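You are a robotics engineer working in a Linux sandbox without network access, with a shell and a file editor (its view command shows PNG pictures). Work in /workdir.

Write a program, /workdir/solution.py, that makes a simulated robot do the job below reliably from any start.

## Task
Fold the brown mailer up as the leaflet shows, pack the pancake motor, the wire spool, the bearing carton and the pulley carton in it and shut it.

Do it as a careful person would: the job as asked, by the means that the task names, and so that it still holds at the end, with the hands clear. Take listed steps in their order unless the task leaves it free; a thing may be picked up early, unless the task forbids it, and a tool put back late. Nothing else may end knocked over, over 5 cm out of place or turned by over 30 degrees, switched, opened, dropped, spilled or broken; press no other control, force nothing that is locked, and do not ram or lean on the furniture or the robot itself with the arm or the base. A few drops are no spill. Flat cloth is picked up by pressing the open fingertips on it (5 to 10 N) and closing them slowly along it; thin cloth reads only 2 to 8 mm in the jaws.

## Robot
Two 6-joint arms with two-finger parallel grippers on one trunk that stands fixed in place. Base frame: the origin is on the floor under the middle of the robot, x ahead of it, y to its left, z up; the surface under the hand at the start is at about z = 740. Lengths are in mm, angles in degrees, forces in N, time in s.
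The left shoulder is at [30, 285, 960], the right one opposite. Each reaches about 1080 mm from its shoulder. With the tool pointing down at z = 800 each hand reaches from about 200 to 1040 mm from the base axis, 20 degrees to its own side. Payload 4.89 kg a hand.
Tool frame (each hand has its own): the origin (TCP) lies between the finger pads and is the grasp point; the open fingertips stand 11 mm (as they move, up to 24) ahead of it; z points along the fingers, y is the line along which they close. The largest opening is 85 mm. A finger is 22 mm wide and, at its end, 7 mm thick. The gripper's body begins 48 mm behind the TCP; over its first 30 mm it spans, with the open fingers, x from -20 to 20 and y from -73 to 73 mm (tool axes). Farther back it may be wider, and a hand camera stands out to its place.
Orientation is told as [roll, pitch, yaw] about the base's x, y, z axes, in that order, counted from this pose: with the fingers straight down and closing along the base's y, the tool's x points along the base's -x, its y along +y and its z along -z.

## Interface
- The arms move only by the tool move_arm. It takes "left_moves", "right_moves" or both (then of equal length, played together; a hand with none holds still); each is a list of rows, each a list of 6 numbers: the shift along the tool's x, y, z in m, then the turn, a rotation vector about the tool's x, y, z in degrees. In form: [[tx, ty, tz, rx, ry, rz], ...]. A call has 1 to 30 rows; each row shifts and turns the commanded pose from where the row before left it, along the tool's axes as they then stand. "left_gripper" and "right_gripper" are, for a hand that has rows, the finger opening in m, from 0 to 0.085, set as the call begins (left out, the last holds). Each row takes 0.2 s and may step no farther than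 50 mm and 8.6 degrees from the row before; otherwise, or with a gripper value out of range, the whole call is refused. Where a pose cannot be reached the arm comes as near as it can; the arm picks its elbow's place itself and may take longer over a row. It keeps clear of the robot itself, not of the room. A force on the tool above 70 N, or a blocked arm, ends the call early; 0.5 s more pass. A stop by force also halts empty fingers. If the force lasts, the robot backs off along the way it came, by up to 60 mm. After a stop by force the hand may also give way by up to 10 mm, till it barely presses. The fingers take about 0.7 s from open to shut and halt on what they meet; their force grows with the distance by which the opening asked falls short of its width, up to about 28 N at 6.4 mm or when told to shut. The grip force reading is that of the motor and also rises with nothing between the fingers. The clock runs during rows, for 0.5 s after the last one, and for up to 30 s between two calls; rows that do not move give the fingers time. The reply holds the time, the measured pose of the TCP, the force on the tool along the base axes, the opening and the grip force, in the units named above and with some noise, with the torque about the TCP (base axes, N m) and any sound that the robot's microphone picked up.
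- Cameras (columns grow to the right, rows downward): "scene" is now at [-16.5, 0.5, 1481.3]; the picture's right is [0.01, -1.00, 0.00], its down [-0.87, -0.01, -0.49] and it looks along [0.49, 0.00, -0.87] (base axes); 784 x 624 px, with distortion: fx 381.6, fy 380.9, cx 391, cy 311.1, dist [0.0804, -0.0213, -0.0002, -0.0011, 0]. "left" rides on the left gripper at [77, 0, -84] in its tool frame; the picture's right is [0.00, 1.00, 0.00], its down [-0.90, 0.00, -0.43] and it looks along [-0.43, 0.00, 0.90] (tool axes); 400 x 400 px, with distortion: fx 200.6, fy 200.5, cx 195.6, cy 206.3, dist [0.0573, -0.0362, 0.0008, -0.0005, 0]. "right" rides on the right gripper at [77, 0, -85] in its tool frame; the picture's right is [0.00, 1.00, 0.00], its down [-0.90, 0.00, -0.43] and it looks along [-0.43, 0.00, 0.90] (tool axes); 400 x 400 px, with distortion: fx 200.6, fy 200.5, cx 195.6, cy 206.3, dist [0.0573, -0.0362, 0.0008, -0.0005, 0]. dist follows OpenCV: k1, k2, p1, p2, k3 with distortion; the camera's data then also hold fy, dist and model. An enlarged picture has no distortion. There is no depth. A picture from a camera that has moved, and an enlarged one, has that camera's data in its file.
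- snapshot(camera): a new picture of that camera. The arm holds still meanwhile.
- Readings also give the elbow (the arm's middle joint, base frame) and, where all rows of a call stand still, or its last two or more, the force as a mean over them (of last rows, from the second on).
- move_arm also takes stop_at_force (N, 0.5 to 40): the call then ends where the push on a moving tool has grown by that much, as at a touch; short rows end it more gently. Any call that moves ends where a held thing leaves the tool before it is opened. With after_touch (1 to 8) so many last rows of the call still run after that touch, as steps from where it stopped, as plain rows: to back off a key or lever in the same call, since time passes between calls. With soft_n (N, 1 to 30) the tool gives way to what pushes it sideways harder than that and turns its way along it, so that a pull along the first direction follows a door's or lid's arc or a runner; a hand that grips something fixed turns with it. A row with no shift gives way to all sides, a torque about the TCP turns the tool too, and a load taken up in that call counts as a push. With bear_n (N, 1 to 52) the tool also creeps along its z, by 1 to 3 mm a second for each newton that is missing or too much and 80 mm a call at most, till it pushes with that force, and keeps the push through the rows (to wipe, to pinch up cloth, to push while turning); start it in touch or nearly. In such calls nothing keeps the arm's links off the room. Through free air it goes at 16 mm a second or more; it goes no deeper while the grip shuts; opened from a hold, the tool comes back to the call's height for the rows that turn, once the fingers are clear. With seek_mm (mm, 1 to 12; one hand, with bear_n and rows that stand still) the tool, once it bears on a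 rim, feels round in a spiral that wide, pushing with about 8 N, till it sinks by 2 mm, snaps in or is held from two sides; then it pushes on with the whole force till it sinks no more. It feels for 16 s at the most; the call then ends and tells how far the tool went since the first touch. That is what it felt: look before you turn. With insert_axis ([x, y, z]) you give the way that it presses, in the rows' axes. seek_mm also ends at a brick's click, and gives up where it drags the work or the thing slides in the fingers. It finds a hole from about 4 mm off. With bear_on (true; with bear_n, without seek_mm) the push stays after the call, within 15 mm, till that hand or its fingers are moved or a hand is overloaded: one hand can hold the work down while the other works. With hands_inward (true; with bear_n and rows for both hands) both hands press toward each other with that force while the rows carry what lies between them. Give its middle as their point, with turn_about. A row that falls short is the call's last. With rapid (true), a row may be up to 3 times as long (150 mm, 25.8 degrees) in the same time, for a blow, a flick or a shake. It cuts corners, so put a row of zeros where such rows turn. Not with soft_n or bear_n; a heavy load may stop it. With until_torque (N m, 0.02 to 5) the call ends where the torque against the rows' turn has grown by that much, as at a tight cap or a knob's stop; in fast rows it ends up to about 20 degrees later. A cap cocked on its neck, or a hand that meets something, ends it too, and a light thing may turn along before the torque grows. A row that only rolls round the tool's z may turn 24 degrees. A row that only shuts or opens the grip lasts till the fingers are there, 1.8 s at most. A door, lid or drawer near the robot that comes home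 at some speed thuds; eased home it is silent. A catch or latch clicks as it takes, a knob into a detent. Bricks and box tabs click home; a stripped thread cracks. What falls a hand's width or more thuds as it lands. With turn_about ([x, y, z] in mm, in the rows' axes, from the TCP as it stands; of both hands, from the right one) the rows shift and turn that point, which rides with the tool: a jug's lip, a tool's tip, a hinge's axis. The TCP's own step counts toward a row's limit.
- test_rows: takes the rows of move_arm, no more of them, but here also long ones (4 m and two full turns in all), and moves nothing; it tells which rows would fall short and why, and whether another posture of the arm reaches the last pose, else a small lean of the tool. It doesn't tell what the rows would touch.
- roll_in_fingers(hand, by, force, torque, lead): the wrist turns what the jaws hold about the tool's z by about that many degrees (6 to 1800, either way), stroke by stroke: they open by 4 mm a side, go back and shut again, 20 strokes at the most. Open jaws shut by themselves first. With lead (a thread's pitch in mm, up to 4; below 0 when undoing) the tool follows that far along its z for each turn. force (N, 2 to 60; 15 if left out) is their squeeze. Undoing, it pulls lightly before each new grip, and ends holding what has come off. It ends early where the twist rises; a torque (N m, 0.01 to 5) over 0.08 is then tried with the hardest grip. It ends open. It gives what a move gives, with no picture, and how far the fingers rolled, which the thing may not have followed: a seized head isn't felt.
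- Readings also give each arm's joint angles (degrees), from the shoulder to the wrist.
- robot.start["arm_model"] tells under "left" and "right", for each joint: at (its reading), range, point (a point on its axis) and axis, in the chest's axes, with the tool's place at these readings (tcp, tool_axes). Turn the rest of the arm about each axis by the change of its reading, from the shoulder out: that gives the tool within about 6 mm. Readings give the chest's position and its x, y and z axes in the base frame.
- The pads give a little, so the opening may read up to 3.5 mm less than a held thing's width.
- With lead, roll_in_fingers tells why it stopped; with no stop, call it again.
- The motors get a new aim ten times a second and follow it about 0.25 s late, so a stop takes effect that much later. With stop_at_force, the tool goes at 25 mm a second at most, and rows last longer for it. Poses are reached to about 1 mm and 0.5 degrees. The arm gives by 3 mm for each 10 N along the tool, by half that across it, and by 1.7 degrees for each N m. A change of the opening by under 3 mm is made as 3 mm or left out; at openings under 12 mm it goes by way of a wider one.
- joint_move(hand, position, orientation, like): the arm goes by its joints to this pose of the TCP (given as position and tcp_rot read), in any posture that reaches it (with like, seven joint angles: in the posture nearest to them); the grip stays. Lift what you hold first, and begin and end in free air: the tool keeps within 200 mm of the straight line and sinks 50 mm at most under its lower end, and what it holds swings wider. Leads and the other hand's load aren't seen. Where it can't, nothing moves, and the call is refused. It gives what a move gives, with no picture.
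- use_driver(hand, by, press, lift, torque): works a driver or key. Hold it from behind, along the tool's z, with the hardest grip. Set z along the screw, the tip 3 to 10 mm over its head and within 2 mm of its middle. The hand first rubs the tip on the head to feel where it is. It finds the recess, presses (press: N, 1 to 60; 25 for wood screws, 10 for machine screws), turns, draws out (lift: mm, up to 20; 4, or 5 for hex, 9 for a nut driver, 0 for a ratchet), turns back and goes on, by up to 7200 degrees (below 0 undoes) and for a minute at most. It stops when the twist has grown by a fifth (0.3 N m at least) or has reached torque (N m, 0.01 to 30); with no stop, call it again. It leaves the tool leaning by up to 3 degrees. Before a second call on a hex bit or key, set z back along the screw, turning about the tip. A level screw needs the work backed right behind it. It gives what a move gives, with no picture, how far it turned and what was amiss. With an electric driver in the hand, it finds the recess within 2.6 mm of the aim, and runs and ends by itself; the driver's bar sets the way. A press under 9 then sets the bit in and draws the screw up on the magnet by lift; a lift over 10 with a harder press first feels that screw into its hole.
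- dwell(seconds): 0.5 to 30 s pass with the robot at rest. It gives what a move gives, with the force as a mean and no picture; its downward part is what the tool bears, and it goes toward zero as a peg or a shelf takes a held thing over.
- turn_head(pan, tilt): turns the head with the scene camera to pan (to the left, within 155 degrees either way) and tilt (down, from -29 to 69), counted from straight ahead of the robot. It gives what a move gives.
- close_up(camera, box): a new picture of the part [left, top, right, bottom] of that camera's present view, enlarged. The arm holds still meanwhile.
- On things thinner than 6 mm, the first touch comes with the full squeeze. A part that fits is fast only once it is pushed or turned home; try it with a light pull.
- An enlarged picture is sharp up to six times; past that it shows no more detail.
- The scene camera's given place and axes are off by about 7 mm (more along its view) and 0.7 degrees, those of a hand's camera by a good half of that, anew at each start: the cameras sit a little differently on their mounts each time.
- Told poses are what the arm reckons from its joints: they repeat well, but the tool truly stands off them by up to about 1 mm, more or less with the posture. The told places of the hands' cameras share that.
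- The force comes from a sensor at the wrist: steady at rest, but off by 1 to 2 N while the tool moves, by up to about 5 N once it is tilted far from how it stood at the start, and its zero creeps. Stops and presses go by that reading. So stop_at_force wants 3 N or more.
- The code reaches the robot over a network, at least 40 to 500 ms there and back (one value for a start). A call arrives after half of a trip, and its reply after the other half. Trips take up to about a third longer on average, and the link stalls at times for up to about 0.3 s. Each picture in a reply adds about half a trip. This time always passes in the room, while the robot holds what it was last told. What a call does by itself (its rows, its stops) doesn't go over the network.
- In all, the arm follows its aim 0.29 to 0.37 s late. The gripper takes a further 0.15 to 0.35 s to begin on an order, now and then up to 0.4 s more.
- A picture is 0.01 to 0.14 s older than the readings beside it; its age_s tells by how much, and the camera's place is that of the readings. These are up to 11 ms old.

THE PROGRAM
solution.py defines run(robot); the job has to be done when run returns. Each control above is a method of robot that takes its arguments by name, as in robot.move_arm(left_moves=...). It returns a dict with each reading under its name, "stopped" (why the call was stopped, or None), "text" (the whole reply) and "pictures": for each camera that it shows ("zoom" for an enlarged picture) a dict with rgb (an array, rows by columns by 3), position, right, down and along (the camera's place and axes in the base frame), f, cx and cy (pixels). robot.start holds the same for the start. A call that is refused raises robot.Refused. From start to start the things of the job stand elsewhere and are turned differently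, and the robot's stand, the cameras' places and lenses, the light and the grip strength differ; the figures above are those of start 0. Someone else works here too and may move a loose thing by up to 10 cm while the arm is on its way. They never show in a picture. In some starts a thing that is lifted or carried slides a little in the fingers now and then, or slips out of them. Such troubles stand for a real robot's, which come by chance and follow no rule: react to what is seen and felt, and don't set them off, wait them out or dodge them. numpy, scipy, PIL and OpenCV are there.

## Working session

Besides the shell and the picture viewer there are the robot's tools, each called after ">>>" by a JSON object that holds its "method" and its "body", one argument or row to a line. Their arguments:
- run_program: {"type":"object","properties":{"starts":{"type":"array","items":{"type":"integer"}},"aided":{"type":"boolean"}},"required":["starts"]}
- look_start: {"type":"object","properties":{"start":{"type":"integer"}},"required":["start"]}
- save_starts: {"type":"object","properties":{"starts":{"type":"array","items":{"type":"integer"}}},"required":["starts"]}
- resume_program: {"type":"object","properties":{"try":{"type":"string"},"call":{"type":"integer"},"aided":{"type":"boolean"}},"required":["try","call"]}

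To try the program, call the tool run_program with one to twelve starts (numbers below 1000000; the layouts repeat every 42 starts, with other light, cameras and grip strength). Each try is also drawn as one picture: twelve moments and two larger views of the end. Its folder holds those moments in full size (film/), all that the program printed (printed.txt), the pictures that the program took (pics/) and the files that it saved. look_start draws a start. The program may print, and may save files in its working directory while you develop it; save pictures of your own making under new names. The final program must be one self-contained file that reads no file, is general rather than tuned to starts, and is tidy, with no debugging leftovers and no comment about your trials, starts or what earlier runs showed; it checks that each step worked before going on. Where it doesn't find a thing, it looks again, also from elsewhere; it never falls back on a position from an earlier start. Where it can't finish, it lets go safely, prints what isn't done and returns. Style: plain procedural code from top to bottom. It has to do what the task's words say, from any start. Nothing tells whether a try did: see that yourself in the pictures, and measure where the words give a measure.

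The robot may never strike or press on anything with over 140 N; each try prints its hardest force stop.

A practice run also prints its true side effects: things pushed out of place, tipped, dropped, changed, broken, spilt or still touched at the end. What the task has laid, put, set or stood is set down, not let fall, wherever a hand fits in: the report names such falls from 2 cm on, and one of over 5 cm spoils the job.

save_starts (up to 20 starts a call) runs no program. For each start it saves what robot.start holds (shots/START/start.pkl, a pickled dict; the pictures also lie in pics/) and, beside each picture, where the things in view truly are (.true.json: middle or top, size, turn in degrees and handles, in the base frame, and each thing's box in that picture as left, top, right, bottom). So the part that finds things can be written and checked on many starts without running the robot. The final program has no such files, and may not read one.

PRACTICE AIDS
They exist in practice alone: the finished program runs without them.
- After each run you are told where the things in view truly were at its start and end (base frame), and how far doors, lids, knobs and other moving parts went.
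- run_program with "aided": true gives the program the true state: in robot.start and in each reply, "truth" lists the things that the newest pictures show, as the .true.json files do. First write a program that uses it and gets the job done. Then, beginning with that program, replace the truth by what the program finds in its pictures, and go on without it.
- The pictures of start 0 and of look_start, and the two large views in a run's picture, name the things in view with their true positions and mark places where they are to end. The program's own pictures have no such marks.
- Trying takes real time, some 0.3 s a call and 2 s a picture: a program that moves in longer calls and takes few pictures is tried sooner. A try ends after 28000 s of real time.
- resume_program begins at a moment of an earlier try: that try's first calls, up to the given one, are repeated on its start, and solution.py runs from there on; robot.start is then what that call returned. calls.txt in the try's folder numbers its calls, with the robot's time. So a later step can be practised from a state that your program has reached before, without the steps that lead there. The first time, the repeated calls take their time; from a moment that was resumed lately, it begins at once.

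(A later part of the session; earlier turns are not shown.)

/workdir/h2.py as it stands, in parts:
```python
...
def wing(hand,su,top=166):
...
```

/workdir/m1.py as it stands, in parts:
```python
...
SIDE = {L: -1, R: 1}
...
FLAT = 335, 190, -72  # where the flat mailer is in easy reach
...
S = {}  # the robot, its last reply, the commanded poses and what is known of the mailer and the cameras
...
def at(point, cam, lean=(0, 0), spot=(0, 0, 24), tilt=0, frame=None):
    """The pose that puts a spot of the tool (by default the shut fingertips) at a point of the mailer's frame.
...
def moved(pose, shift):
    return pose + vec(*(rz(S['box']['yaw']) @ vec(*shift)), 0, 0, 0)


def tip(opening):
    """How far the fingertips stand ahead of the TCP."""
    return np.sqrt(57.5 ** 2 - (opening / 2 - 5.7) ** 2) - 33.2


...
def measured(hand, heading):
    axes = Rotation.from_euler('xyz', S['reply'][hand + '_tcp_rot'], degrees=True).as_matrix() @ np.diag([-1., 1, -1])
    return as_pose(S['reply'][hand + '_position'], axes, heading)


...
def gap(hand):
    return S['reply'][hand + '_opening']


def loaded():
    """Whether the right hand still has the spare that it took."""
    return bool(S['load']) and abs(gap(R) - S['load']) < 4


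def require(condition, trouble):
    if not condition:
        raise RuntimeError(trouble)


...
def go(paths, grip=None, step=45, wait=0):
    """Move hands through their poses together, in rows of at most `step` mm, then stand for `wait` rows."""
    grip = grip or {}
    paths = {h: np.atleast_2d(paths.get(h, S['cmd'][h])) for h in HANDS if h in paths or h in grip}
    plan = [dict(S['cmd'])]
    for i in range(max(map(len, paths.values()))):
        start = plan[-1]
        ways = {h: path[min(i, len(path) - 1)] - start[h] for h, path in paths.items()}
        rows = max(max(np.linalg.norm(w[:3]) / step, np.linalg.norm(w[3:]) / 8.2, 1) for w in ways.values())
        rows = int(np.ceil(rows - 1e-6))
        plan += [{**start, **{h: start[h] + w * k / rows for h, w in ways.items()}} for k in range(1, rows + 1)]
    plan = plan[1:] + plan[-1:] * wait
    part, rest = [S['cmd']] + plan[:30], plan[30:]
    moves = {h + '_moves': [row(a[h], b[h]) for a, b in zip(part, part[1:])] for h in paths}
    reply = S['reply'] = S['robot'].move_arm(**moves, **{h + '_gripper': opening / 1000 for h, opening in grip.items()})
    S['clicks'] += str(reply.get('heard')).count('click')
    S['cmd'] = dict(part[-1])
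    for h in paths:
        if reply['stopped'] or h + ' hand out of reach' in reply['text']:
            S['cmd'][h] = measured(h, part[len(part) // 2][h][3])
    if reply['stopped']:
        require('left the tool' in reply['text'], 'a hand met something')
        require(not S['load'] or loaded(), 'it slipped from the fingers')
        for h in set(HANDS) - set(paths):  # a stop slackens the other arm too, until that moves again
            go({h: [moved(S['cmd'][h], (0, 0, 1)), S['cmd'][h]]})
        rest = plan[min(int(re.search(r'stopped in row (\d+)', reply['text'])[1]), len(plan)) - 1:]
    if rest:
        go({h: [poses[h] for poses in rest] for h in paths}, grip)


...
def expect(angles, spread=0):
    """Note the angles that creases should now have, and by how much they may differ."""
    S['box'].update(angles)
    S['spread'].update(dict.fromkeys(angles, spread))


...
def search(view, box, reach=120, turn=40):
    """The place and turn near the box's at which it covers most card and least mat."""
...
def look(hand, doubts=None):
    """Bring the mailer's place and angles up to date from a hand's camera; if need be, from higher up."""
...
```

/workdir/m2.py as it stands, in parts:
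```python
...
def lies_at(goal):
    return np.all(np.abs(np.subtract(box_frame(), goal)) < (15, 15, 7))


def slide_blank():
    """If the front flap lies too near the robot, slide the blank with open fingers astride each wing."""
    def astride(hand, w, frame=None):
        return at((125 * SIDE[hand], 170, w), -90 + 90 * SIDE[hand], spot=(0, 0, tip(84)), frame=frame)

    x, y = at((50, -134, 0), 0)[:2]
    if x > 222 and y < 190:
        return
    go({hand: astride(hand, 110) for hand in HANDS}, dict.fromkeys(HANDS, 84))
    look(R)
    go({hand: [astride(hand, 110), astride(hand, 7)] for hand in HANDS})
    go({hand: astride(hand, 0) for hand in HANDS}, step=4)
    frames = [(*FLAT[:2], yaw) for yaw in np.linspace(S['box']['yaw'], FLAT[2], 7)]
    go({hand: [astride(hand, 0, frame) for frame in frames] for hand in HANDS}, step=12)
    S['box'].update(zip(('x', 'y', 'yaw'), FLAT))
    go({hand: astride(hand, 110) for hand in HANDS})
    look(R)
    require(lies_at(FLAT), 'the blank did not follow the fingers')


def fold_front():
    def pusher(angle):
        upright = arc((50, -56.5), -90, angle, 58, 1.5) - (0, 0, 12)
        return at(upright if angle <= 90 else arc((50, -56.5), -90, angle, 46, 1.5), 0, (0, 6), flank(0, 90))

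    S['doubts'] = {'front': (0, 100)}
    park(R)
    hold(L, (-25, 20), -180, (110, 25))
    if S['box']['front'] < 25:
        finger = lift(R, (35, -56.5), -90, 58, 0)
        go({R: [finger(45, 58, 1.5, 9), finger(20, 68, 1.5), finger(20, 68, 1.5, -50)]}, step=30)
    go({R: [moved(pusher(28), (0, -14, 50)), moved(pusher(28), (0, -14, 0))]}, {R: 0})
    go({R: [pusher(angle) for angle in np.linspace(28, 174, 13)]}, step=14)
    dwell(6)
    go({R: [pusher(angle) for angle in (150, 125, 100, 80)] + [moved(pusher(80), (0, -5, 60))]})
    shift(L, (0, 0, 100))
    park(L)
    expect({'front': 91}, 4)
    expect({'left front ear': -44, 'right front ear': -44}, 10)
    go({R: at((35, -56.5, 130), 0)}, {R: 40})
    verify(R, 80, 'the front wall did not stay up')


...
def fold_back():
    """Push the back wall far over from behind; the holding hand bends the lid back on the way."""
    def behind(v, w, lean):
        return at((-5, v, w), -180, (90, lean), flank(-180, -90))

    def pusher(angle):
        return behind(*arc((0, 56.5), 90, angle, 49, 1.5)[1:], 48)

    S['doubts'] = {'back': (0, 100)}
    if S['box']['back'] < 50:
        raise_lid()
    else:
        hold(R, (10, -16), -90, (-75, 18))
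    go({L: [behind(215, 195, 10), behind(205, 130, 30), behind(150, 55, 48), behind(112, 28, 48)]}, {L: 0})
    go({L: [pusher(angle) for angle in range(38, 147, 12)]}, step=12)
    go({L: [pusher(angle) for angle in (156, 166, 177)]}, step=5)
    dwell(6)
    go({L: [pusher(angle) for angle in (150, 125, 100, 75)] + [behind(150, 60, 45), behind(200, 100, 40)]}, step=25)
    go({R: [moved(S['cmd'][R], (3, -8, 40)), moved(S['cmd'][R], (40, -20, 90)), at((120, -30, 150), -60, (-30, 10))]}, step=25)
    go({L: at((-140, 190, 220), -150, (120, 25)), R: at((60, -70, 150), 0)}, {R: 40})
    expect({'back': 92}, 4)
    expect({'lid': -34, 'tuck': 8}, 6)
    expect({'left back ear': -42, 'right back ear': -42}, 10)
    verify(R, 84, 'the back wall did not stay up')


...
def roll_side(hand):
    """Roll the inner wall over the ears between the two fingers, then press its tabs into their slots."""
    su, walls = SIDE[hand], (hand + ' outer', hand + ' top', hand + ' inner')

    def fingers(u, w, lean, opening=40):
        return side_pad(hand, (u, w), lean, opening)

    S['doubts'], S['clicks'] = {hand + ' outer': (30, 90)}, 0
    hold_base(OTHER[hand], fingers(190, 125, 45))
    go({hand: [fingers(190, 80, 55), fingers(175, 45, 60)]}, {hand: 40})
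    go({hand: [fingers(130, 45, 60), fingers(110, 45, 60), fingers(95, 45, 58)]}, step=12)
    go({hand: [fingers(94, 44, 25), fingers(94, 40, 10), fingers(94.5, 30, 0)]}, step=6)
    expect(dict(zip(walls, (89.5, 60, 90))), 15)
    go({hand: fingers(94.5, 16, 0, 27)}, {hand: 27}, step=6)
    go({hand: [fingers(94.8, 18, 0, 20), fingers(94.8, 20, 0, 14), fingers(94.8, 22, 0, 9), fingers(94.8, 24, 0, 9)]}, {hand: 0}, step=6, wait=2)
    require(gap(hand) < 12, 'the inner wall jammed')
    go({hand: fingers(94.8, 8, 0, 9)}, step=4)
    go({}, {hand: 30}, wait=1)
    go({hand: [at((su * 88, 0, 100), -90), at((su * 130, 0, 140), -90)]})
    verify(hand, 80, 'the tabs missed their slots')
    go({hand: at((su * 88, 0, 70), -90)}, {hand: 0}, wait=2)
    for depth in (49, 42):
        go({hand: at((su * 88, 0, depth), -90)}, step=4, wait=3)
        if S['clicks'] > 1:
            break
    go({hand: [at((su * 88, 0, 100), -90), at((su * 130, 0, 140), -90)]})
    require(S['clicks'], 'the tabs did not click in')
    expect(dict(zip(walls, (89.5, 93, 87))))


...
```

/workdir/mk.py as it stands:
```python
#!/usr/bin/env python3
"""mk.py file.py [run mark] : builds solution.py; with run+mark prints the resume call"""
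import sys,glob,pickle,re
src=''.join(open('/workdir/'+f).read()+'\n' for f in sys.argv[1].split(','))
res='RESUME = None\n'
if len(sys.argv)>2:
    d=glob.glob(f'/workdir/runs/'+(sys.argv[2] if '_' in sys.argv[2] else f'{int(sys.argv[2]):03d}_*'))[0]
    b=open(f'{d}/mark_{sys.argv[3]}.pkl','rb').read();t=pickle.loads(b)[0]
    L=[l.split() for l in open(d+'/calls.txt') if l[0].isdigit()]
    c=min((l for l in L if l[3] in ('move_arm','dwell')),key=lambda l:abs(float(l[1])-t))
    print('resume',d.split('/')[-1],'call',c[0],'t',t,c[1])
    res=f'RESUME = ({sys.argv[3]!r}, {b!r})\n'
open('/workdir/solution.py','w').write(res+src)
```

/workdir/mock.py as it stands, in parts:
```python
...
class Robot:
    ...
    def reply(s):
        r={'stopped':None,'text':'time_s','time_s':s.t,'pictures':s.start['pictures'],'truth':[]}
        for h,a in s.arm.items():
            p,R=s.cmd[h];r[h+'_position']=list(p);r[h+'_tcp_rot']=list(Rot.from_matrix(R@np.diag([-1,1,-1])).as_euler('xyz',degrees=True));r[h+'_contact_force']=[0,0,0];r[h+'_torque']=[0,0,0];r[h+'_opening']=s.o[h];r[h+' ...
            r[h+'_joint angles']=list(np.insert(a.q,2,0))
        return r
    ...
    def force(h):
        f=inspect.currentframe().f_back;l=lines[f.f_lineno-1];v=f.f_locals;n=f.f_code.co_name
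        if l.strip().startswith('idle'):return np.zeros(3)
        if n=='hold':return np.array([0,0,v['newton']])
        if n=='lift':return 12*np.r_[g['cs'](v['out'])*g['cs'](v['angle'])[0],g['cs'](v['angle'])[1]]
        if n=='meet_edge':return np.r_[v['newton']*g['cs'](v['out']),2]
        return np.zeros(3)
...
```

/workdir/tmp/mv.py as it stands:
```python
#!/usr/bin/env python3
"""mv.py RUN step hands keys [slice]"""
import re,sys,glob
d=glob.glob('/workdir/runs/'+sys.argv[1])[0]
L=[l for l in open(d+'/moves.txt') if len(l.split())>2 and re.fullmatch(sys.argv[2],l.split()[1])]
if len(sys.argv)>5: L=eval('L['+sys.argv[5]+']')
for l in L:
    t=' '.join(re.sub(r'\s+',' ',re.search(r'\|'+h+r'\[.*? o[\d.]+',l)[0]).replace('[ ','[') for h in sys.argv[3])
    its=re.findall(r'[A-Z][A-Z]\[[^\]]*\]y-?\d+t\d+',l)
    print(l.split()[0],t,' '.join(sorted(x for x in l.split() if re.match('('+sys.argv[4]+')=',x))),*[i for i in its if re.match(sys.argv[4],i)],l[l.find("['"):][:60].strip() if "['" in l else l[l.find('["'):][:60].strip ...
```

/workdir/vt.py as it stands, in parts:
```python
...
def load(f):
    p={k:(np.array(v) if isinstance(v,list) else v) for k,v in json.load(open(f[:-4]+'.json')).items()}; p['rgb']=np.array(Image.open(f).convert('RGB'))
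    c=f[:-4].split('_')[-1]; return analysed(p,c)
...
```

```bash
cd /workdir && grep -l "left the tool" runs/03[3-7]*/moves.txt; for r in $(grep -l "left the tool" runs/03[3-6]*/moves.txt); do echo $r; grep -B1 -A3 "left the tool" $r | cut -c1-150 | sed 's/  */ /g'; done; python3 tmp/mv.py 037_start14 'slide' lr 'XX' ; python3 tmp/mv.py 037_start19 'slide' lr 'XX'
```

```text
runs/033_start19/moves.txt
runs/033_start7/moves.txt
runs/036_start12/moves.txt
runs/036_start14/moves.txt
runs/037_start19/moves.txt
runs/033_start19/moves.txt
418.7 rollR move |l[-52.5 -7.4 4.1] F[-2.1 -3. 34.2] o0.0 |r[74.7 -0.2 31.1] F[-0.8 0.8 2.7] o40.9 RI=63 RT=71 RO=90 LFE=90 RFE=90 RBE=90 LBE=88
420.7 rollR move |l[-52.4 -7.4 4.7] F[-0.9 -1. 3.1] o0.0 |r[81. 0.4 15.6] F[ 0.4 -0.6 2.8] o26.7 RI=82 RO=90 RT=77 RFE=90 RBE=89 LFE=90 LBE=88
421.9 rollR move |l[-51.4 -4.6 4.7] F[ 1.9 -0.5 4.7] o0.0 |r[81.6 0.6 15.7] F[ 1. -0.6 2.9] o27.1 RI=81 RO=89 RT=77 RFE=89 RBE=89 LFE=90 LBE=88
425.1 let move |l[-51.7 -5.1 4.8] F[-0.6 1.1 3.2] o0.0 |r[81.2 0.6 17. ] F[-0.5 -0. 1.3] o39.3 RI=76 RO=88 RT=75 RFE=89 LFE=90 LBE=88 front=87
426.8 let move |l[-71.7 -4.8 90.9] F[ 0.4 0.2 -0.9] o0.0 |r[ 82.4 -0.1 106.7] F[-0.1 0.1 0.4] o39.3 RFE=89 RT=60 RI=65 RO=83 LFE=89 LBE=88 front
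runs/033_start7/moves.txt
386.7 rollR move |l[-45.3 -3. 4.8] F[-1.8 -2.8 34.1] o0.0 |r[80.4 0.4 16.4] F[3.5 1.2 5.6] o28.8 RI=83 RO=90 RT=73 RFE=94 RBE=93 LFE=91 LBE=88 fr
388.9 rollR move |l[-45.4 -2.9 5.3] F[-0.3 -0.3 2.3] o0.0 |r[90.3 0.5 19.8] F[0.3 0.9 0.7] o9.2 RI=111 RO=90 RT=69 RFE=90 RBE=90 LFE=91 LBE=88 fr
390.6 rollR move |l[-45.5 -2.8 4.4] F[ -8.9 -16.4 65.1] o0.0 |r[90.4 0.2 19.7] F[-2.8 5.8 -8.5] o9.2 RI=111 RO=90 RT=69 RFE=90 RBE=90 LFE=91 LBE
392.9 rollR move |l[-45.4 -2.5 4.3] F[ -9.7 -16.5 65.9] o0.0 |r[90.3 0.3 20.5] F[-0.7 0.9 1.6] o30.4 RI=99 RO=89 RT=65 RFE=89 RBE=89 LFE=91 LBE
394.4 rollR move |l[-45.3 -2.3 4.3] F[ -9.6 -16. 65.7] o0.0 |r[88.4 -0.9 85.9] F[0.3 0.4 0.3] o30.0 RI=62 LFE=91 LBE=88 RT=41 front=87 back=82 RF
396.1 rollR move |l[-45.2 -2.2 4.3] F[ -9.7 -15.2 65.5] o0.0 |r[90.1 -0.7 71.9] F[ 3.7 -0.6 5.8] o12.0 RI=55 LFE=91 LBE=88 RT=48 RFE=89 front=87 
398.2 rollR move |l[-45.2 -1.8 5. ] F[-0.2 -3.9 7.4] o0.0 |r[86.7 0.2 63.6] F[ 0.1 -0.1 3.9] o0.0 RI=74 LFE=91 LBE=88 RFE=89 RBE=91 RT=48 RO=41 
400.3 rollR move |l[-45.1 -1.9 5.2] F[ 0.2 -1.8 5.3] o0.0 |r[84.2 0.2 61.7] F[-3.7 -4.5 30.5] o0.0 RI=77 LFE=91 LBE=88 RFE=89 RBE=97 RT=45 RO=44 
403.2 rollR move |l[-45.2 -1.4 5.1] F[-0.2 -1.9 5.9] o0.0 |r[130. -0.6 139.1] F[-0.5 0.6 0.6] o0.0 LFE=91 LBE=88 front=87 back=84 RI=62 RT=40 
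406.6 let move |l[-73.4 -2.9 91.3] F[-0.4 -0.4 0.2] o0.0 |r[122.6 -1.2 229.4] F[-0.3 0.5 0.5] o0.0 LFE=91 LBE=88 lid=-22 front=87 back=84 tuck=5
--
453.0 rollR move |l[-46.4 1.4 4.8] F[-0.5 -4.6 31.3] o0.0 |r[88.4 -0.3 84.5] F[0.6 1.5 0.2] o30.0 RI=67 LFE=91 LBE=88 RT=40 front=87 back=84 RFE=8
455.4 rollR move |l[-46.4 1.4 5.3] F[-1.2 -1. 3.3] o0.0 |r[88.4 -0.1 69.1] F[-0.4 1.3 1.1] o0.0 RI=72 LFE=91 LBE=88 RT=44 RFE=89 RBE=87 front=
457.1 rollR move |l[-46.5 1.4 5.2] F[-0.6 -2.6 5.1] o0.0 |r[88.7 -0.4 69.5] F[-0.4 0.7 1.1] o0.0 RI=73 LFE=91 LBE=88 RT=43 RFE=89 RBE=87 front=
460.5 let move |l[-66.7 1.4 93.4] F[-0.6 -0. -0.5] o0.0 |r[ 88.2 -0.9 160.3] F[0.6 1. 0.4] o0.0 LFE=91 LBE=88 lid=-22 RI=67 front=87 back=84 
462.0 let move |l[-67.2 1. 152.4] F[-0.5 -0.3 -0.3] o0.0 |r[ 88.2 -0.9 160.3] F[0.6 1.1 0.5] o0.0 RI=67 lid=-22 RT=40 tuck=5 LFE=91 LBE=88 RFE=89 
--
496.6 rollR move |l[-44.7 -0.9 4.9] F[-1.9 -7.6 36. ] o0.0 |r[75. -0. 30.1] F[ 0.4 -0.2 2. ] o40.4 RI=86 RO=88 RFE=89 RBE=89 LFE=91 LBE=88 front
498.7 rollR move |l[-44.8 -0.6 5.4] F[-0.7 -1.1 3.9] o0.0 |r[80.7 0.1 15.4] F[0.6 0.3 1.8] o26.4 RI=100 RO=89 RFE=91 RBE=89 LFE=91 LBE=88 front=8
501.2 rollR move |l[-45.1 -0.3 4.7] F[ -1.6 -11.6 42.2] o0.0 |r[81. -0.2 16.7] F[0.1 0.6 0.3] o26.4 RI=100 RO=89 RFE=91 RBE=89 LFE=91 LBE=88 fron
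503.5 rollR move |l[-44.9 0.1 5.2] F[ -0.5 -11.8 44.2] o0.0 |r[88.7 -0.3 21.1] F[ -8.5 4.7 -11.9] o9.2 RI=117 RO=90 RFE=90 RBE=90 LFE=91 LBE=88
506.9 rollR move |l[-44.7 0.3 4.7] F[-1.1 -9.5 43. ] o0.0 |r[89. -0.6 20.2] F[-0.5 1.9 0.4] o30.4 RI=104 RO=89 RFE=89 RBE=89 LFE=91 LBE=88 fron
runs/036_start12/moves.txt
342.1 rollR move |l[-50.4 -8.2 4.7] F[-1.3 -3.8 35.7] o0.0 |r[74.3 1.3 32.5] F[-1.3 0.3 1.9] o39.9 RT=79 RI=53 RO=90 LFE=91 RBE=90 RFE=90 LBE=88
344.2 rollR move |l[-50.2 -8.3 5.2] F[ 0.6 -0.5 2.6] o0.0 |r[80.6 0.9 18.2] F[-0.2 -0.1 1. ] o27.3 RI=68 RO=90 RT=89 RBE=90 RFE=90 LFE=91 LBE=88
345.6 rollR move |l[-50.2 -8.1 5.3] F[-0.3 -1. 3.3] o0.0 |r[80.6 1. 18.2] F[-0.4 -0.6 0.7] o27.3 RI=68 RO=90 RT=89 RBE=90 RFE=90 LFE=91 LBE=88
346.8 rollR move |l[-50.2 -8.2 5.3] F[-0.2 -0.8 2.9] o0.0 |r[80.8 0.3 16.9] F[-0.3 1.3 2. ] o27.3 RI=67 RO=90 RT=90 RFE=90 RBE=90 LFE=91 LBE=88
348.9 rollR move |l[-50.8 -8. 5.9] F[-1.3 -0.1 4.3] o0.0 |r[90.4 -0.1 22.6] F[ 1.1 0.3 -2.6] o9.2 RI=112 RO=90 RT=68 RFE=90 RBE=90 LFE=90 LBE=88
runs/036_start14/moves.txt
464.0 rollR move |l[-55.4 -9.1 4.6] F[-1.4 -4.2 28.5] o0.0 |r[86.6 1.9 69.5] F[-0.2 0.3 0.9] o0.0 LFE=88 RI=71 LBE=86 RBE=88 RFE=88 RO=42 front=
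465.5 rollR move |l[-55.4 -8.9 5.5] F[1.1 0.4 1.7] o0.0 |r[86.7 2.1 62.4] F[0.5 0.5 2.1] o0.0 LFE=88 RI=77 LBE=86 RBE=89 RFE=88 RO=42 front=88 bac
466.7 rollR move |l[-55.4 -8.9 5.5] F[1.2 0.1 3. ] o0.0 |r[86.7 1.9 62.5] F[0.3 0.3 1.3] o0.0 LFE=88 RI=77 LBE=86 RBE=90 RFE=88 RO=42 front=88 bac
468.7 rollR move |l[-55.4 -8.9 5.5] F[0.7 1.1 2.5] o0.0 |r[85. 2. 61.3] F[-0.8 -1.3 27.1] o0.0 LFE=88 RI=80 LBE=86 RBE=93 RFE=88 RO=44 front=88 
470.5 rollR move |l[-55.4 -9.2 5.5] F[0.2 1.7 1.9] o0.0 |r[84.4 2. 61. ] F[-0. -3.8 40.7] o0.0 LFE=88 RI=85 LBE=86 RBE=96 RFE=92 RO=45 front=88 
28.7 |l[-124.2 169.5 110.9] F[0.5 0.8 0.1] o85.1 |r[124.8 170.2 111. ] F[0. -0.1 0.5] o85.1  
30.6 |l[-124.4 170.1 8.4] F[0.4 -0.1 0.2] o85.1 |r[124.4 170.3 8.2] F[-0. 0.7 1. ] o85.1  
31.7 |l[-124.6 169.9 1.4] F[-0.3 -0.1 0. ] o85.1 |r[124.7 170.3 0.7] F[-0.7 1.1 1.9] o85.1  
36.5 |l[-273. 123. 1.4] F[0.1 -0.1 0.1] o85.1 |r[-49.7 233.8 2.3] F[3.2 -0.7 7. ] o85.5  
37.9 |l[-124.8 169.1 111.1] F[0.2 0.5 -0.7] o85.1 |r[124.6 170.4 110.3] F[0.8 -0.2 -0.1] o85.1  
51.4 |l[-125.3 168.9 111. ] F[-0. 0.5 -0.2] o85.1 |r[124.5 170.3 110.4] F[-0.2 0.7 0.9] o85.1  
53.3 |l[-125. 168.6 8.4] F[0.2 0.6 0.6] o85.1 |r[125. 170.1 7.8] F[-0.1 -0.2 0.5] o85.1  
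54.5 |l[-124.9 168.8 1.2] F[0.1 0.1 0.3] o85.1 |r[125. 170.5 1.2] F[0.4 -0.5 0.9] o85.1  
57.3 |l[-159.6 184.6 0.7] F[0.2 -0.1 -0.3] o85.1 |r[89.5 187.9 2.3] F[1.7 -1.3 3.8] o85.1  
58.7 |l[-125.5 168.7 111.7] F[0.3 0.3 -0.3] o85.1 |r[124.8 169.9 110.9] F[-0.5 0.2 0.1] o85.1  
30.6 |l[-124.5 169.7 110.8] F[-0.1 -0.7 -0.3] o85.1 |r[125.7 169.9 111. ] F[-0.7 -0.6 1.3] o85.1  
32.6 |l[-124.7 169.9 8.6] F[0. 0.7 0.2] o85.1 |r[125. 170. 8.4] F[-0.2 0.1 1. ] o85.1  
33.9 |l[-124.8 169.6 1.2] F[0.1 0.5 -0.4] o85.1 |r[125. 169.8 0.9] F[-0.5 -0.2 0.8] o85.1  
39.0 |l[-205. 15.9 0.4] F[-0.3 1. 2.5] o81.8 |r[-18.1 182.7 0.5] F[1. 0.4 3.6] o81.8  
41.2 |l[-124.9 169.7 111.2] F[0.2 0.4 -0.7] o84.8 |r[125.9 169.8 111.3] F[-0.8 0.5 0.9] o84.5  
```

```bash
cd /workdir && cp m1.py tmp/m1_b.py && cp m2.py tmp/m2_b.py && python3 - <<'E'
import re
s=open('m1.py').read()
old=s[s.index("    S['cmd'] = dict(part[-1])\n"):s.index("    if rest:\n")]
new='''    S['cmd'] = dict(part[-1])
    for h in HANDS:
        if reply['stopped'] or h + ' hand out of reach' in reply['text']:
            S['cmd'][h] = measured(h, part[len(part) // 2][h][3])
    if reply['stopped']:
        require('left the tool' in reply['text'], 'a hand met something')
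        require(not S['load'] or loaded(), 'it slipped from the fingers')
        for h in set(HANDS) - set(paths):  # a stop slackens the other arm too
            go({h: part[-1][h]}, step=5)
        rest = plan[min(int(re.search(r'stopped in row (\\d+)', reply['text'])[1]), len(plan)) - 1:]
'''
s=s.replace(old,new)
open('m1.py','w').write(s)
s=open('m2.py').read()
old=s[s.index("def slide_blank():"):s.index("def fold_front():")]
new='''def slide_blank():
    """If the front flap lies too near the robot, slide the blank with open fingers astride each wing."""
    def astride(hand, w, frame=None):
        return at((125 * SIDE[hand], 170, w), -90 + 90 * SIDE[hand], spot=(0, 0, tip(80)), frame=frame)

    x, y = at((50, -134, 0), 0)[:2]
    if x > 220 and y < 190:
        return
    go({hand: astride(hand, 110) for hand in HANDS}, dict.fromkeys(HANDS, 80))
    look(R)
    go({hand: [astride(hand, 110), astride(hand, 7)] for hand in HANDS})
    idle = {hand: force(hand) for hand in HANDS}
    go({hand: astride(hand, -1.5) for hand in HANDS}, step=3)
    depth = {hand: -1.5 + np.clip(((force(hand) - idle[hand])[2] - 6) / 3.2, -1.5, 2) for hand in HANDS}
    frames = [(FLAT[0] + 5, FLAT[1], yaw) for yaw in np.linspace(S['box']['yaw'], FLAT[2], 7)]
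    go({hand: [astride(hand, depth[hand])] + [astride(hand, depth[hand], frame) for frame in frames] for hand in HANDS}, step=12)
    S['box'].update(zip(('x', 'y', 'yaw'), FLAT))
    go({hand: moved(S['cmd'][hand], (0, 0, 110)) for hand in HANDS})
    look(R)
    require(lies_at(FLAT), 'the blank did not follow the fingers')


'''
s=s.replace(old,new)
s=s.replace("expect({'lid': -34, 'tuck': 8}, 6)","expect({'lid': -39, 'tuck': 9}, 6)")
old=s[s.index("    go({hand: [fingers(94.8, 18, 0, 20)"):s.index("    require(gap(hand) < 12")]
new='''    go({hand: fingers(94.8, 18, 0, 21)}, {hand: 21})
    go({hand: fingers(94.8, 20, 0, 15)}, {hand: 15})
    go({hand: [fingers(94.8, 22, 0, 9), fingers(94.8, 24, 0, 9)]}, {hand: 0}, wait=2)
'''
s=s.replace(old,new)
open('m2.py','w').write(s)
E
cat mock.py | head -80; python3 - <<'E'
import json,glob
for n in range(20):
    f=glob.glob(f'/workdir/shots/{n}/pics/*scene*.true.json')[0]
    d=json.load(open(f)); d=d if isinstance(d,list) else d.get('things',d)
    m=[t for t in d if t['name']=='brown mailer'][0]; l=[t for t in d if 'leaflet' in t['name']]
    import numpy as np
    x,y=m['centre'][:2]; a=np.radians(m['yaw']); p=(x+50*np.cos(a)+134*np.sin(a), y+50*np.sin(a)-134*np.cos(a))
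    print(n,[round(v) for v in (x,y,m['yaw'])],'P',[round(v) for v in p],'SLIDE' if not(p[0]>220 and p[1]<190) else '',[(t['centre'],t['yaw']) for t in l])
E
```

```text
"""Kinematic stand-in: checks joint limits, reach and arm-arm clearance of solution.py"""
import numpy as np,pickle,sys,json,os
from scipy.spatial.transform import Rotation as Rot
IDX=[0,1,3,4,5,6]
class Arm:
    def __init__(s,m):
        s.q0=np.array(m['at'])[IDX];s.rng=np.array(m['range'])[IDX];s.P=np.array(m['point'])[IDX]+[0,0,960];s.A=np.array(m['axis'])[IDX];s.A/=np.linalg.norm(s.A,axis=1)[:,None]
        s.t=np.array(m['tcp'])+[0,0,960];s.R=Rot.from_matrix(np.array(m['tool_axes']).T).as_matrix();s.q=s.q0.copy()
    def fk(s,q):
        R=np.eye(3);t=np.zeros(3);P=[];A=[]
        for i in range(6):
            P.append(R@s.P[i]+t);A.append(R@s.A[i])
            Q=Rot.from_rotvec(s.A[i]*np.radians(q[i]-s.q0[i])).as_matrix();t=t+R@(s.P[i]-Q@s.P[i]);R=R@Q
        return R@s.t+t,R@s.R,np.array(P),np.array(A)
    def ik(s,p,R):
        for k in range(25):
            t,Q,P,A=s.fk(s.q);e=np.r_[p-t,200*Rot.from_matrix(R@Q.T).as_rotvec()]
            if np.linalg.norm(e)<.2:break
            J=np.r_[np.cross(A,t-P).T,200*A.T];s.q=s.q+np.degrees(J.T@np.linalg.solve(J@J.T+25*np.eye(6),e))
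        return np.linalg.norm(e)
    def spheres(s,o):
        t,R,P,A=s.fk(s.q);out=[]
        def cap(a,b,r,n):
            for k in np.linspace(0,1,max(2,int(np.linalg.norm(b-a)/r*1.5))):out.append((*(a+(b-a)*k),r,n))
        cap(P[1],P[2]+A[1]*((P[1]-P[2])@A[1]),60,0);cap(P[2],P[3],48,1)
        d=(P[4]-P[3])/np.linalg.norm(P[4]-P[3]);cap(P[3]-d*20,P[4],45,2)
        w=P[5]-R[:,2]*100;d=(w-P[4])/100;cap(P[4]-d*20,w,45,3);cap(w-R[:,2]*20,t-R[:,2]*100,42,4)
        cap(t+R@[77,-5,-95],t+R@[77,5,-95],28,5)
        tp=np.sqrt(57.5**2-(o/2-5.7)**2)-33.2
        for g in(-1,1):
            for x in(-5,5):cap(t+R@[x,g*(o/2+5),tp-6],t+R@[x,g*(o/2+7),tp-40],7,6)
            cap(t+R@[0,g*(o/2+20),tp-50],t+R@[0,g*(50+o/8),-64-o/10+o/3.5],15,6);cap(t+R@[0,g*(o/2+7),tp-48],t+R@[0,g*15,-80],19,6)
        return np.array(out)
NAMES=['upper','fore','w1','w2','body','cam','finger']
class Robot:
    class Refused(Exception):pass
    def __init__(s,n=0):
        s.start=pickle.load(open(f'/workdir/shots/{n}/start.pkl','rb'));s.start['truth']=json.load(open(f'/workdir/shots/{n}/pics/000_scene.true.json'))['things']
        s.arm={h:Arm(s.start['arm_model'][h]) for h in('left','right')};s.cmd={h:a.fk(a.q)[:2] for h,a in s.arm.items()};s.o={'left':85,'right':85};s.t=0;s.n=0;s.check=None
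    def reply(s):
        r={'stopped':None,'text':'time_s','time_s':s.t,'pictures':s.start['pictures'],'truth':[]}
        for h,a in s.arm.items():
            p,R=s.cmd[h];r[h+'_position']=list(p);r[h+'_tcp_rot']=list(Rot.from_matrix(R@np.diag([-1,1,-1])).as_euler('xyz',degrees=True));r[h+'_contact_force']=[0,0,0];r[h+'_torque']=[0,0,0];r[h+'_opening']=s.o[h];r[h+'_grasp_force']=0
            r[h+'_joint angles']=list(np.insert(a.q,2,0))
        return r
    def move_arm(s,**k):
        s.n+=1;bad={};n=len(k.get('left_moves') or k['right_moves']);kw=k;rows=n
        for h in s.arm:
            if h+'_gripper' in k:s.o[h]=k[h+'_gripper']*1000
        near=(1e9,)
        for i in range(n):
            for h,a in s.arm.items():
                if h+'_moves' not in k:continue
                w=np.array(k[h+'_moves'][i]);p,R=s.cmd[h]
                assert np.linalg.norm(w[:3])<=.05 and np.linalg.norm(w[3:])<=8.6,w
                s.cmd[h]=p+R@w[:3]*1000,R@Rot.from_rotvec(w[3:],degrees=True).as_matrix()
                q=a.q.copy();e=a.ik(*s.cmd[h])
                if e>1:bad[h+' reach']=round(e)
                if np.abs(a.q-q).max()>25:bad[h+' fast']=round(np.abs(a.q-q).max())
                for j in range(6):
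                    if not a.rng[j,0]+4<a.q[j]<a.rng[j,1]-4:bad[f'{h} j{j}']=round(a.q[j])
                if not 15<abs(a.q[4])<165:bad[h+' wrist singular']=round(a.q[4])
            L,Q=(s.arm[h].spheres(s.o[h]) for h in('left','right'))
            D=np.linalg.norm(L[:,None,:3]-Q[None,:,:3],axis=2)-L[:,None,3]-Q[None,:,3];a,b=np.unravel_index(D.argmin(),D.shape)
            near=min(near,(round(D.min()),NAMES[int(L[a,4])],NAMES[int(Q[b,4])],i))
            for h,Z in(('left',L),('right',Q)):
                z=Z[Z[:,4]<6];m=(z[:,2]-z[:,3]-740).min()
                if m<10:bad[h+' table']=round(m)
                z=Z[Z[:,4]>0];m=(np.hypot(z[:,0],z[:,1])-z[:,3]-45).min()
                if m<15:bad[h+' trunk']=round(m)
                a=Z[Z[:,4]==0];b=Z[Z[:,4]>=3];m=(np.linalg.norm(a[:,None,:3]-b[None,:,:3],axis=2)-a[:,None,3]-b[None,:,3]).min()
                if m<48:bad[h+' self']=round(m)
                lf=[t for t in s.start['truth'] if t['name']=='mailer leaflet'][0]; c,n=np.array(lf['centre'][:2]),np.radians(lf['yaw']+90)
                a=(Z[:,:2]-c)@[np.cos(n),np.sin(n)]; b=(Z[:,:2]-c)@[-np.sin(n),np.cos(n)]; kk=(Z[:,2]-Z[:,3]<1005)&(abs(b)<215+Z[:,3])
                if kk.any():
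                    m=(((-108+(np.minimum(Z[:,2],1005)-740)*.45-a)*.91-Z[:,3])[kk]).min()
                    if m<10:bad[h+' leaflet']=round(m)
                if h+'_moves' in kw and G:
                    fast=np.linalg.norm(kw[h+'_moves'][i][:3])>.026
                    if i==0:s.cloud=G['placed'](G['S']['box'],CLOUD[0],CLOUD[1])
0 [360, 152, -83] P [233, 86]  [([758.0, 172.0, 873.0], -88.0)]
1 [363, 155, -115] P [220, 166]  [([765.0, 143.0, 873.0], -90.0)]
2 [334, 206, -108] P [191, 200] SLIDE [([787.0, 164.0, 873.0], -85.0)]
3 [377, 165, -108] P [234, 159]  [([755.0, 155.0, 873.0], -92.0)]
4 [359, 172, -78] P [238, 95]  [([754.0, 148.0, 873.0], -80.0)]
5 [308, 211, -94] P [171, 170] SLIDE [([742.0, 199.0, 873.0], -79.0)]
6 [306, 207, -87] P [175, 150] SLIDE [([788.0, 177.0, 873.0], -100.0)]
7 [385, 189, -75] P [269, 106]  [([773.0, 155.0, 873.0], -88.0)]
8 [366, 163, -123] P [226, 194] SLIDE [([788.0, 155.0, 873.0], -91.0)]
9 [306, 135, -101] P [165, 111] SLIDE [([754.0, 188.0, 873.0], -86.0)]
10 [320, 206, -77] P [201, 127] SLIDE [([743.0, 200.0, 873.0], -82.0)]
11 [300, 125, -75] P [184, 42] SLIDE [([787.0, 162.0, 873.0], -91.0)]
12 [330, 216, -65] P [230, 114]  [([754.0, 180.0, 873.0], -89.0)]
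13 [296, 191, -87] P [165, 134] SLIDE [([785.0, 156.0, 873.0], -105.0)]
14 [296, 108, -98] P [156, 77] SLIDE [([758.0, 194.0, 873.0], -100.0)]
15 [334, 154, -77] P [215, 75] SLIDE [([755.0, 158.0, 873.0], -88.0)]
16 [319, 134, -84] P [191, 70] SLIDE [([789.0, 166.0, 873.0], -94.0)]
17 [382, 129, -121] P [241, 155]  [([768.0, 152.0, 873.0], -95.0)]
18 [299, 180, -90] P [165, 130] SLIDE [([774.0, 174.0, 873.0], -88.0)]
19 [360, 179, -113] P [217, 185] SLIDE [([753.0, 180.0, 873.0], -99.0)]
```

```bash
cd /workdir
echo "UNTIL='slide'" > u.py && ./mk.py m1.py,m2.py,dev.py,u.py && python3 mock.py 14 2>&1 | tail -30 | cut -c1-170
```

```text
total time 38 calls 13
```

>>> {"method": "run_program", "body": {
  "starts": [14,19,2],
  "aided": true
}}

```text
start 14: the program ran to its end; ended at 41 s after 24 calls; force stops 0; side effects: none; picture: runs/038_start14/film.png
truly, at the start (base frame, mm): brown mailer middle [296.0, 108.0, 741.0], turned -98.0 degrees; pancake motor middle [406.0, -156.0, 764.0], turned -77.0 degrees; brown mailer inside top [300.0, 108.0, 743.0], turned -98.0 degrees; wire spool middle [423.0, -230.0, 758.0], turned -77.0 degrees; bearing carton middle [324.0, -175.0, 758.0], turned -77.0 degrees; pulley carton middle [341.0, -249.0, 759.0], turned -77.0 degrees; mailer leaflet middle [758.0, 194.0, 873.0], turned -100.0 degrees; brown mailer tuck flap middle [543.0, 72.0, 741.0], turned to -0.0 degrees (shut 90.0, open 0.0); brown mailer left lid wing middle [480.0, 186.0, 741.0], turned to 0.0 degrees (shut 90.0, open 0.0); brown mailer lid middle [464.0, 84.0, 741.0], turned to -0.0 degrees (shut 90.0, open 0.0); brown mailer right lid wing middle [450.0, -19.0, 741.0], turned to 0.0 degrees (shut 90.0, open 0.0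); brown mailer left back ear middle [396.0, 210.0, 741.0], turned to 0.0 degrees (shut 90.0, open 0.0); brown mailer back wall middle [381.0, 96.0, 741.0], turned to -0.0 degrees (shut 90.0, open 0.0); brown mailer right back ear middle [363.0, -18.0, 741.0], turned to 0.0 degrees (shut 90.0, open 0.0); teal t-shirt middle [486.0, -746.0, 744.0], its own corners (two of the hem, then the upper outer ends) [[213.0, -989.0, 742.0], [213.0, -491.0, 742.0], [478.0, -398.0, 743.0], [580.0, -1113.0, 745.0]], the middle of its top edge [397.0, -774.0, 746.0], 70% lying open; spares board middle [374.0, -203.0, 744.0], turned -77.0 degrees
truly, at the end (base frame, mm): brown mailer middle [339.0, 193.0, 742.0], turned -74.0 degrees; pancake motor middle [406.0, -156.0, 764.0], turned -77.0 degrees; brown mailer inside top [343.0, 194.0, 743.0], turned -74.0 degrees; wire spool middle [423.0, -230.0, 758.0], turned -77.0 degrees; bearing carton middle [324.0, -175.0, 758.0], turned -77.0 degrees; pulley carton middle [341.0, -249.0, 759.0], turned -77.0 degrees; brown mailer right lid wing middle [531.0, 141.0, 742.0], turned to -0.0 degrees (shut 90.0, open 0.0); brown mailer left lid wing middle [474.0, 339.0, 742.0], turned to 0.0 degrees (shut 90.0, open 0.0); brown mailer left back ear middle [388.0, 326.0, 742.0], turned to 0.0 degrees (shut 90.0, open 0.0); brown mailer right back ear middle [452.0, 106.0, 742.0], turned to 0.0 degrees (shut 90.0, open 0.0); brown mailer lid middle [502.0, 240.0, 742.0], turned to 0.0 degrees (shut 90.0, open 0.0); brown mailer tuck flap middle [579.0, 262.0, 742.0], turned to 0.0 degrees (shut 90.0, open 0.0); brown mailer back wall middle [421.0, 217.0, 741.0], turned to 0.0 degrees (shut 90.0, open 0.0); brown mailer left outer wall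 middle [305.0, 311.0, 742.0], turned to -0.0 degrees (shut 90.0, open 0.0); brown mailer left wall top middle [296.0, 342.0, 742.0], turned to 0.0 degrees (shut 90.0, open 0.0); brown mailer right outer wall middle [373.0, 75.0, 742.0], turned to 0.0 degrees (shut 90.0, open 0.0)
truly, parts that move: brown mailer tuck flap turns from 90 (shut) to 0 (open) degrees: -0 at the start, -0 to -0 on the way, 0 at the end; brown mailer left lid wing turns from 90 (shut) to 0 (open) degrees: 0 at the start, 0 to 0 on the way, 0 at the end; brown mailer lid turns from 90 (shut) to 0 (open) degrees: -0 at the start, -0 to -0 on the way, 0 at the end; brown mailer right lid wing turns from 90 (shut) to 0 (open) degrees: 0 at the start, 0 to 0 on the way, -0 at the end; brown mailer left back ear turns from 90 (shut) to 0 (open) degrees: 0 at the start, 0 to 0 on the way, 0 at the end; brown mailer back wall turns from 90 (shut) to 0 (open) degrees: -0 at the start, -0 to -0 on the way, 0 at the end; brown mailer right back ear turns from 90 (shut) to 0 (open) degrees: 0 at the start, 0 to 0 on the way, 0 at the end; brown mailer right outer wall turns from 90 (shut) to 0 (open) degrees: -0 at the start, -0 to -0 on the way, 0 at the end

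start 19: the program ran to its end; ended at 42 s after 23 calls; force stops 0; side effects: none; picture: runs/038_start19/film.png
truly, at the start (base frame, mm): brown mailer middle [360.0, 179.0, 741.0], turned -113.0 degrees; pancake motor middle [395.0, -147.0, 764.0], turned -78.0 degrees; brown mailer inside top [363.0, 178.0, 743.0], turned -113.0 degrees; wire spool middle [411.0, -221.0, 758.0], turned -78.0 degrees; bearing carton middle [313.0, -164.0, 758.0], turned -78.0 degrees; pulley carton middle [328.0, -239.0, 759.0], turned -78.0 degrees; mailer leaflet middle [753.0, 180.0, 873.0], turned -99.0 degrees; brown mailer lid middle [515.0, 113.0, 741.0], turned to -0.0 degrees (shut 90.0, open 0.0); brown mailer tuck flap middle [589.0, 81.0, 741.0], turned to -0.0 degrees (shut 90.0, open 0.0); brown mailer left lid wing middle [557.0, 207.0, 741.0], turned to 0.0 degrees (shut 90.0, open 0.0); brown mailer back wall middle [438.0, 146.0, 741.0], turned to -0.0 degrees (shut 90.0, open 0.0); brown mailer right lid wing middle [476.0, 17.0, 741.0], turned to 0.0 degrees (shut 90.0, open 0.0); brown mailer left back ear middle [482.0, 252.0, 741.0], turned to 0.0 degrees (shut 90.0, open 0.0); brown mailer right back ear middle [392.0, 41.0, 741.0], turned to 0.0 degrees (shut 90.0, open 0.0); brown mailer left outer wall middle [408.0, 292.0, 741.0], turned to -0.0 degrees (shut 90.0, open 0.0); brown mailer left wall top middle [421.0, 322.0, 741.0], turned to 0.0 degrees (shut 90.0, open 0.0)
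truly, at the end (base frame, mm): brown mailer middle [340.0, 192.0, 742.0], turned -74.0 degrees; pancake motor middle [395.0, -147.0, 764.0], turned -78.0 degrees; brown mailer inside top [344.0, 193.0, 743.0], turned -74.0 degrees; wire spool middle [411.0, -221.0, 758.0], turned -78.0 degrees; bearing carton middle [313.0, -164.0, 758.0], turned -78.0 degrees; pulley carton middle [328.0, -239.0, 759.0], turned -78.0 degrees; brown mailer right lid wing middle [532.0, 139.0, 742.0], turned to -0.0 degrees (shut 90.0, open 0.0); brown mailer left lid wing middle [476.0, 338.0, 742.0], turned to 0.0 degrees (shut 90.0, open 0.0); brown mailer left back ear middle [390.0, 326.0, 742.0], turned to 0.0 degrees (shut 90.0, open 0.0); brown mailer right back ear middle [452.0, 105.0, 742.0], turned to 0.1 degrees (shut 90.0, open 0.0); brown mailer lid middle [503.0, 239.0, 742.0], turned to 0.0 degrees (shut 90.0, open 0.0); brown mailer tuck flap middle [580.0, 260.0, 742.0], turned to 0.0 degrees (shut 90.0, open 0.0); brown mailer back wall middle [422.0, 216.0, 742.0], turned to -0.0 degrees (shut 90.0, open 0.0); brown mailer left outer wall middle [307.0, 310.0, 742.0], turned to 0.0 degrees (shut 90.0, open 0.0); brown mailer left wall top middle [298.0, 341.0, 742.0], turned to 0.0 degrees (shut 90.0, open 0.0); brown mailer right outer wall middle [373.0, 75.0, 742.0], turned to 0.0 degrees (shut 90.0, open 0.0)
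truly, parts that move: brown mailer lid turns from 90 (shut) to 0 (open) degrees: -0 at the start, -0 to -0 on the way, 0 at the end; brown mailer tuck flap turns from 90 (shut) to 0 (open) degrees: -0 at the start, -0 to -0 on the way, 0 at the end; brown mailer left lid wing turns from 90 (shut) to 0 (open) degrees: 0 at the start, 0 to 0 on the way, 0 at the end; brown mailer back wall turns from 90 (shut) to 0 (open) degrees: -0 at the start, -0 to -0 on the way, -0 at the end; brown mailer right lid wing turns from 90 (shut) to 0 (open) degrees: 0 at the start, 0 to 0 on the way, -0 at the end; brown mailer left back ear turns from 90 (shut) to 0 (open) degrees: 0 at the start, 0 to 0 on the way, 0 at the end; brown mailer right back ear turns from 90 (shut) to 0 (open) degrees: 0 at the start, 0 to 0.1 on the way, 0.1 at the end; brown mailer left outer wall turns from 90 (shut) to 0 (open) degrees: -0 at the start, -0 to -0 on the way, 0 at the end

start 2: the program ran to its end; ended at 35 s after 23 calls; force stops 0; side effects: none; picture: runs/038_start2/film.png
truly, at the start (base frame, mm): brown mailer middle [334.0, 206.0, 741.0], turned -108.0 degrees; pancake motor middle [368.0, -141.0, 764.0], turned -64.0 degrees; brown mailer inside top [338.0, 205.0, 743.0], turned -108.0 degrees; wire spool middle [401.0, -210.0, 758.0], turned -64.0 degrees; bearing carton middle [293.0, -178.0, 758.0], turned -64.0 degrees; pulley carton middle [325.0, -246.0, 759.0], turned -64.0 degrees; mailer leaflet middle [787.0, 164.0, 873.0], turned -85.0 degrees; brown mailer tuck flap middle [572.0, 129.0, 741.0], turned to -0.0 degrees (shut 90.0, open 0.0); brown mailer left lid wing middle [528.0, 251.0, 741.0], turned to 0.0 degrees (shut 90.0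, open 0.0); brown mailer lid middle [495.0, 153.0, 741.0], turned to -0.0 degrees (shut 90.0, open 0.0); brown mailer back wall middle [416.0, 179.0, 741.0], turned to -0.0 degrees (shut 90.0, open 0.0); brown mailer left back ear middle [450.0, 289.0, 741.0], turned to 0.0 degrees (shut 90.0, open 0.0); brown mailer right lid wing middle [464.0, 55.0, 741.0], turned to 0.0 degrees (shut 90.0, open 0.0); brown mailer right back ear middle [379.0, 71.0, 741.0], turned to 0.0 degrees (shut 90.0, open 0.0); brown mailer left outer wall middle [372.0, 322.0, 741.0], turned to -0.0 degrees (shut 90.0, open 0.0); brown mailer left wall top middle [382.0, 353.0, 741.0], turned to 0.0 degrees (shut 90.0, open 0.0)
truly, at the end (base frame, mm): brown mailer middle [330.0, 203.0, 741.0], turned -76.0 degrees; pancake motor middle [368.0, -141.0, 764.0], turned -64.0 degrees; brown mailer inside top [334.0, 204.0, 743.0], turned -76.0 degrees; wire spool middle [401.0, -210.0, 758.0], turned -64.0 degrees; bearing carton middle [293.0, -178.0, 758.0], turned -64.0 degrees; pulley carton middle [325.0, -246.0, 759.0], turned -64.0 degrees; brown mailer left lid wing middle [471.0, 344.0, 742.0], turned to 0.0 degrees (shut 90.0, open 0.0); brown mailer right lid wing middle [520.0, 143.0, 742.0], turned to 0.0 degrees (shut 90.0, open 0.0); brown mailer left back ear middle [385.0, 335.0, 742.0], turned to 0.0 degrees (shut 90.0, open 0.0); brown mailer right back ear middle [439.0, 111.0, 742.0], turned to 0.1 degrees (shut 90.0, open 0.0); brown mailer lid middle [495.0, 243.0, 742.0], turned to 0.0 degrees (shut 90.0, open 0.0); brown mailer tuck flap middle [573.0, 262.0, 742.0], turned to 0.1 degrees (shut 90.0, open 0.0); brown mailer back wall middle [413.0, 223.0, 741.0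], turned to -0.0 degrees (shut 90.0, open 0.0); brown mailer left outer wall middle [301.0, 322.0, 742.0], turned to 0.0 degrees (shut 90.0, open 0.0); brown mailer left wall top middle [294.0, 354.0, 742.0], turned to -0.0 degrees (shut 90.0, open 0.0); brown mailer left inner wall middle [286.0, 385.0, 742.0], turned to -0.0 degrees (shut 90.0, open 0.0)
truly, parts that move: brown mailer tuck flap turns from 90 (shut) to 0 (open) degrees: -0 at the start, -0 to 0.1 on the way, 0.1 at the end; brown mailer left lid wing turns from 90 (shut) to 0 (open) degrees: 0 at the start, 0 to 0 on the way, 0 at the end; brown mailer lid turns from 90 (shut) to 0 (open) degrees: -0 at the start, -0 to -0 on the way, 0 at the end; brown mailer back wall turns from 90 (shut) to 0 (open) degrees: -0 at the start, -0 to -0 on the way, -0 at the end; brown mailer left back ear turns from 90 (shut) to 0 (open) degrees: 0 at the start, 0 to 0 on the way, 0 at the end; brown mailer right lid wing turns from 90 (shut) to 0 (open) degrees: 0 at the start, 0 to 0 on the way, 0 at the end; brown mailer right back ear turns from 90 (shut) to 0 (open) degrees: 0 at the start, 0 to 0.1 on the way, 0.1 at the end; brown mailer left outer wall turns from 90 (shut) to 0 (open) degrees: -0 at the start, -0 to -0 on the way, 0 at the end
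```

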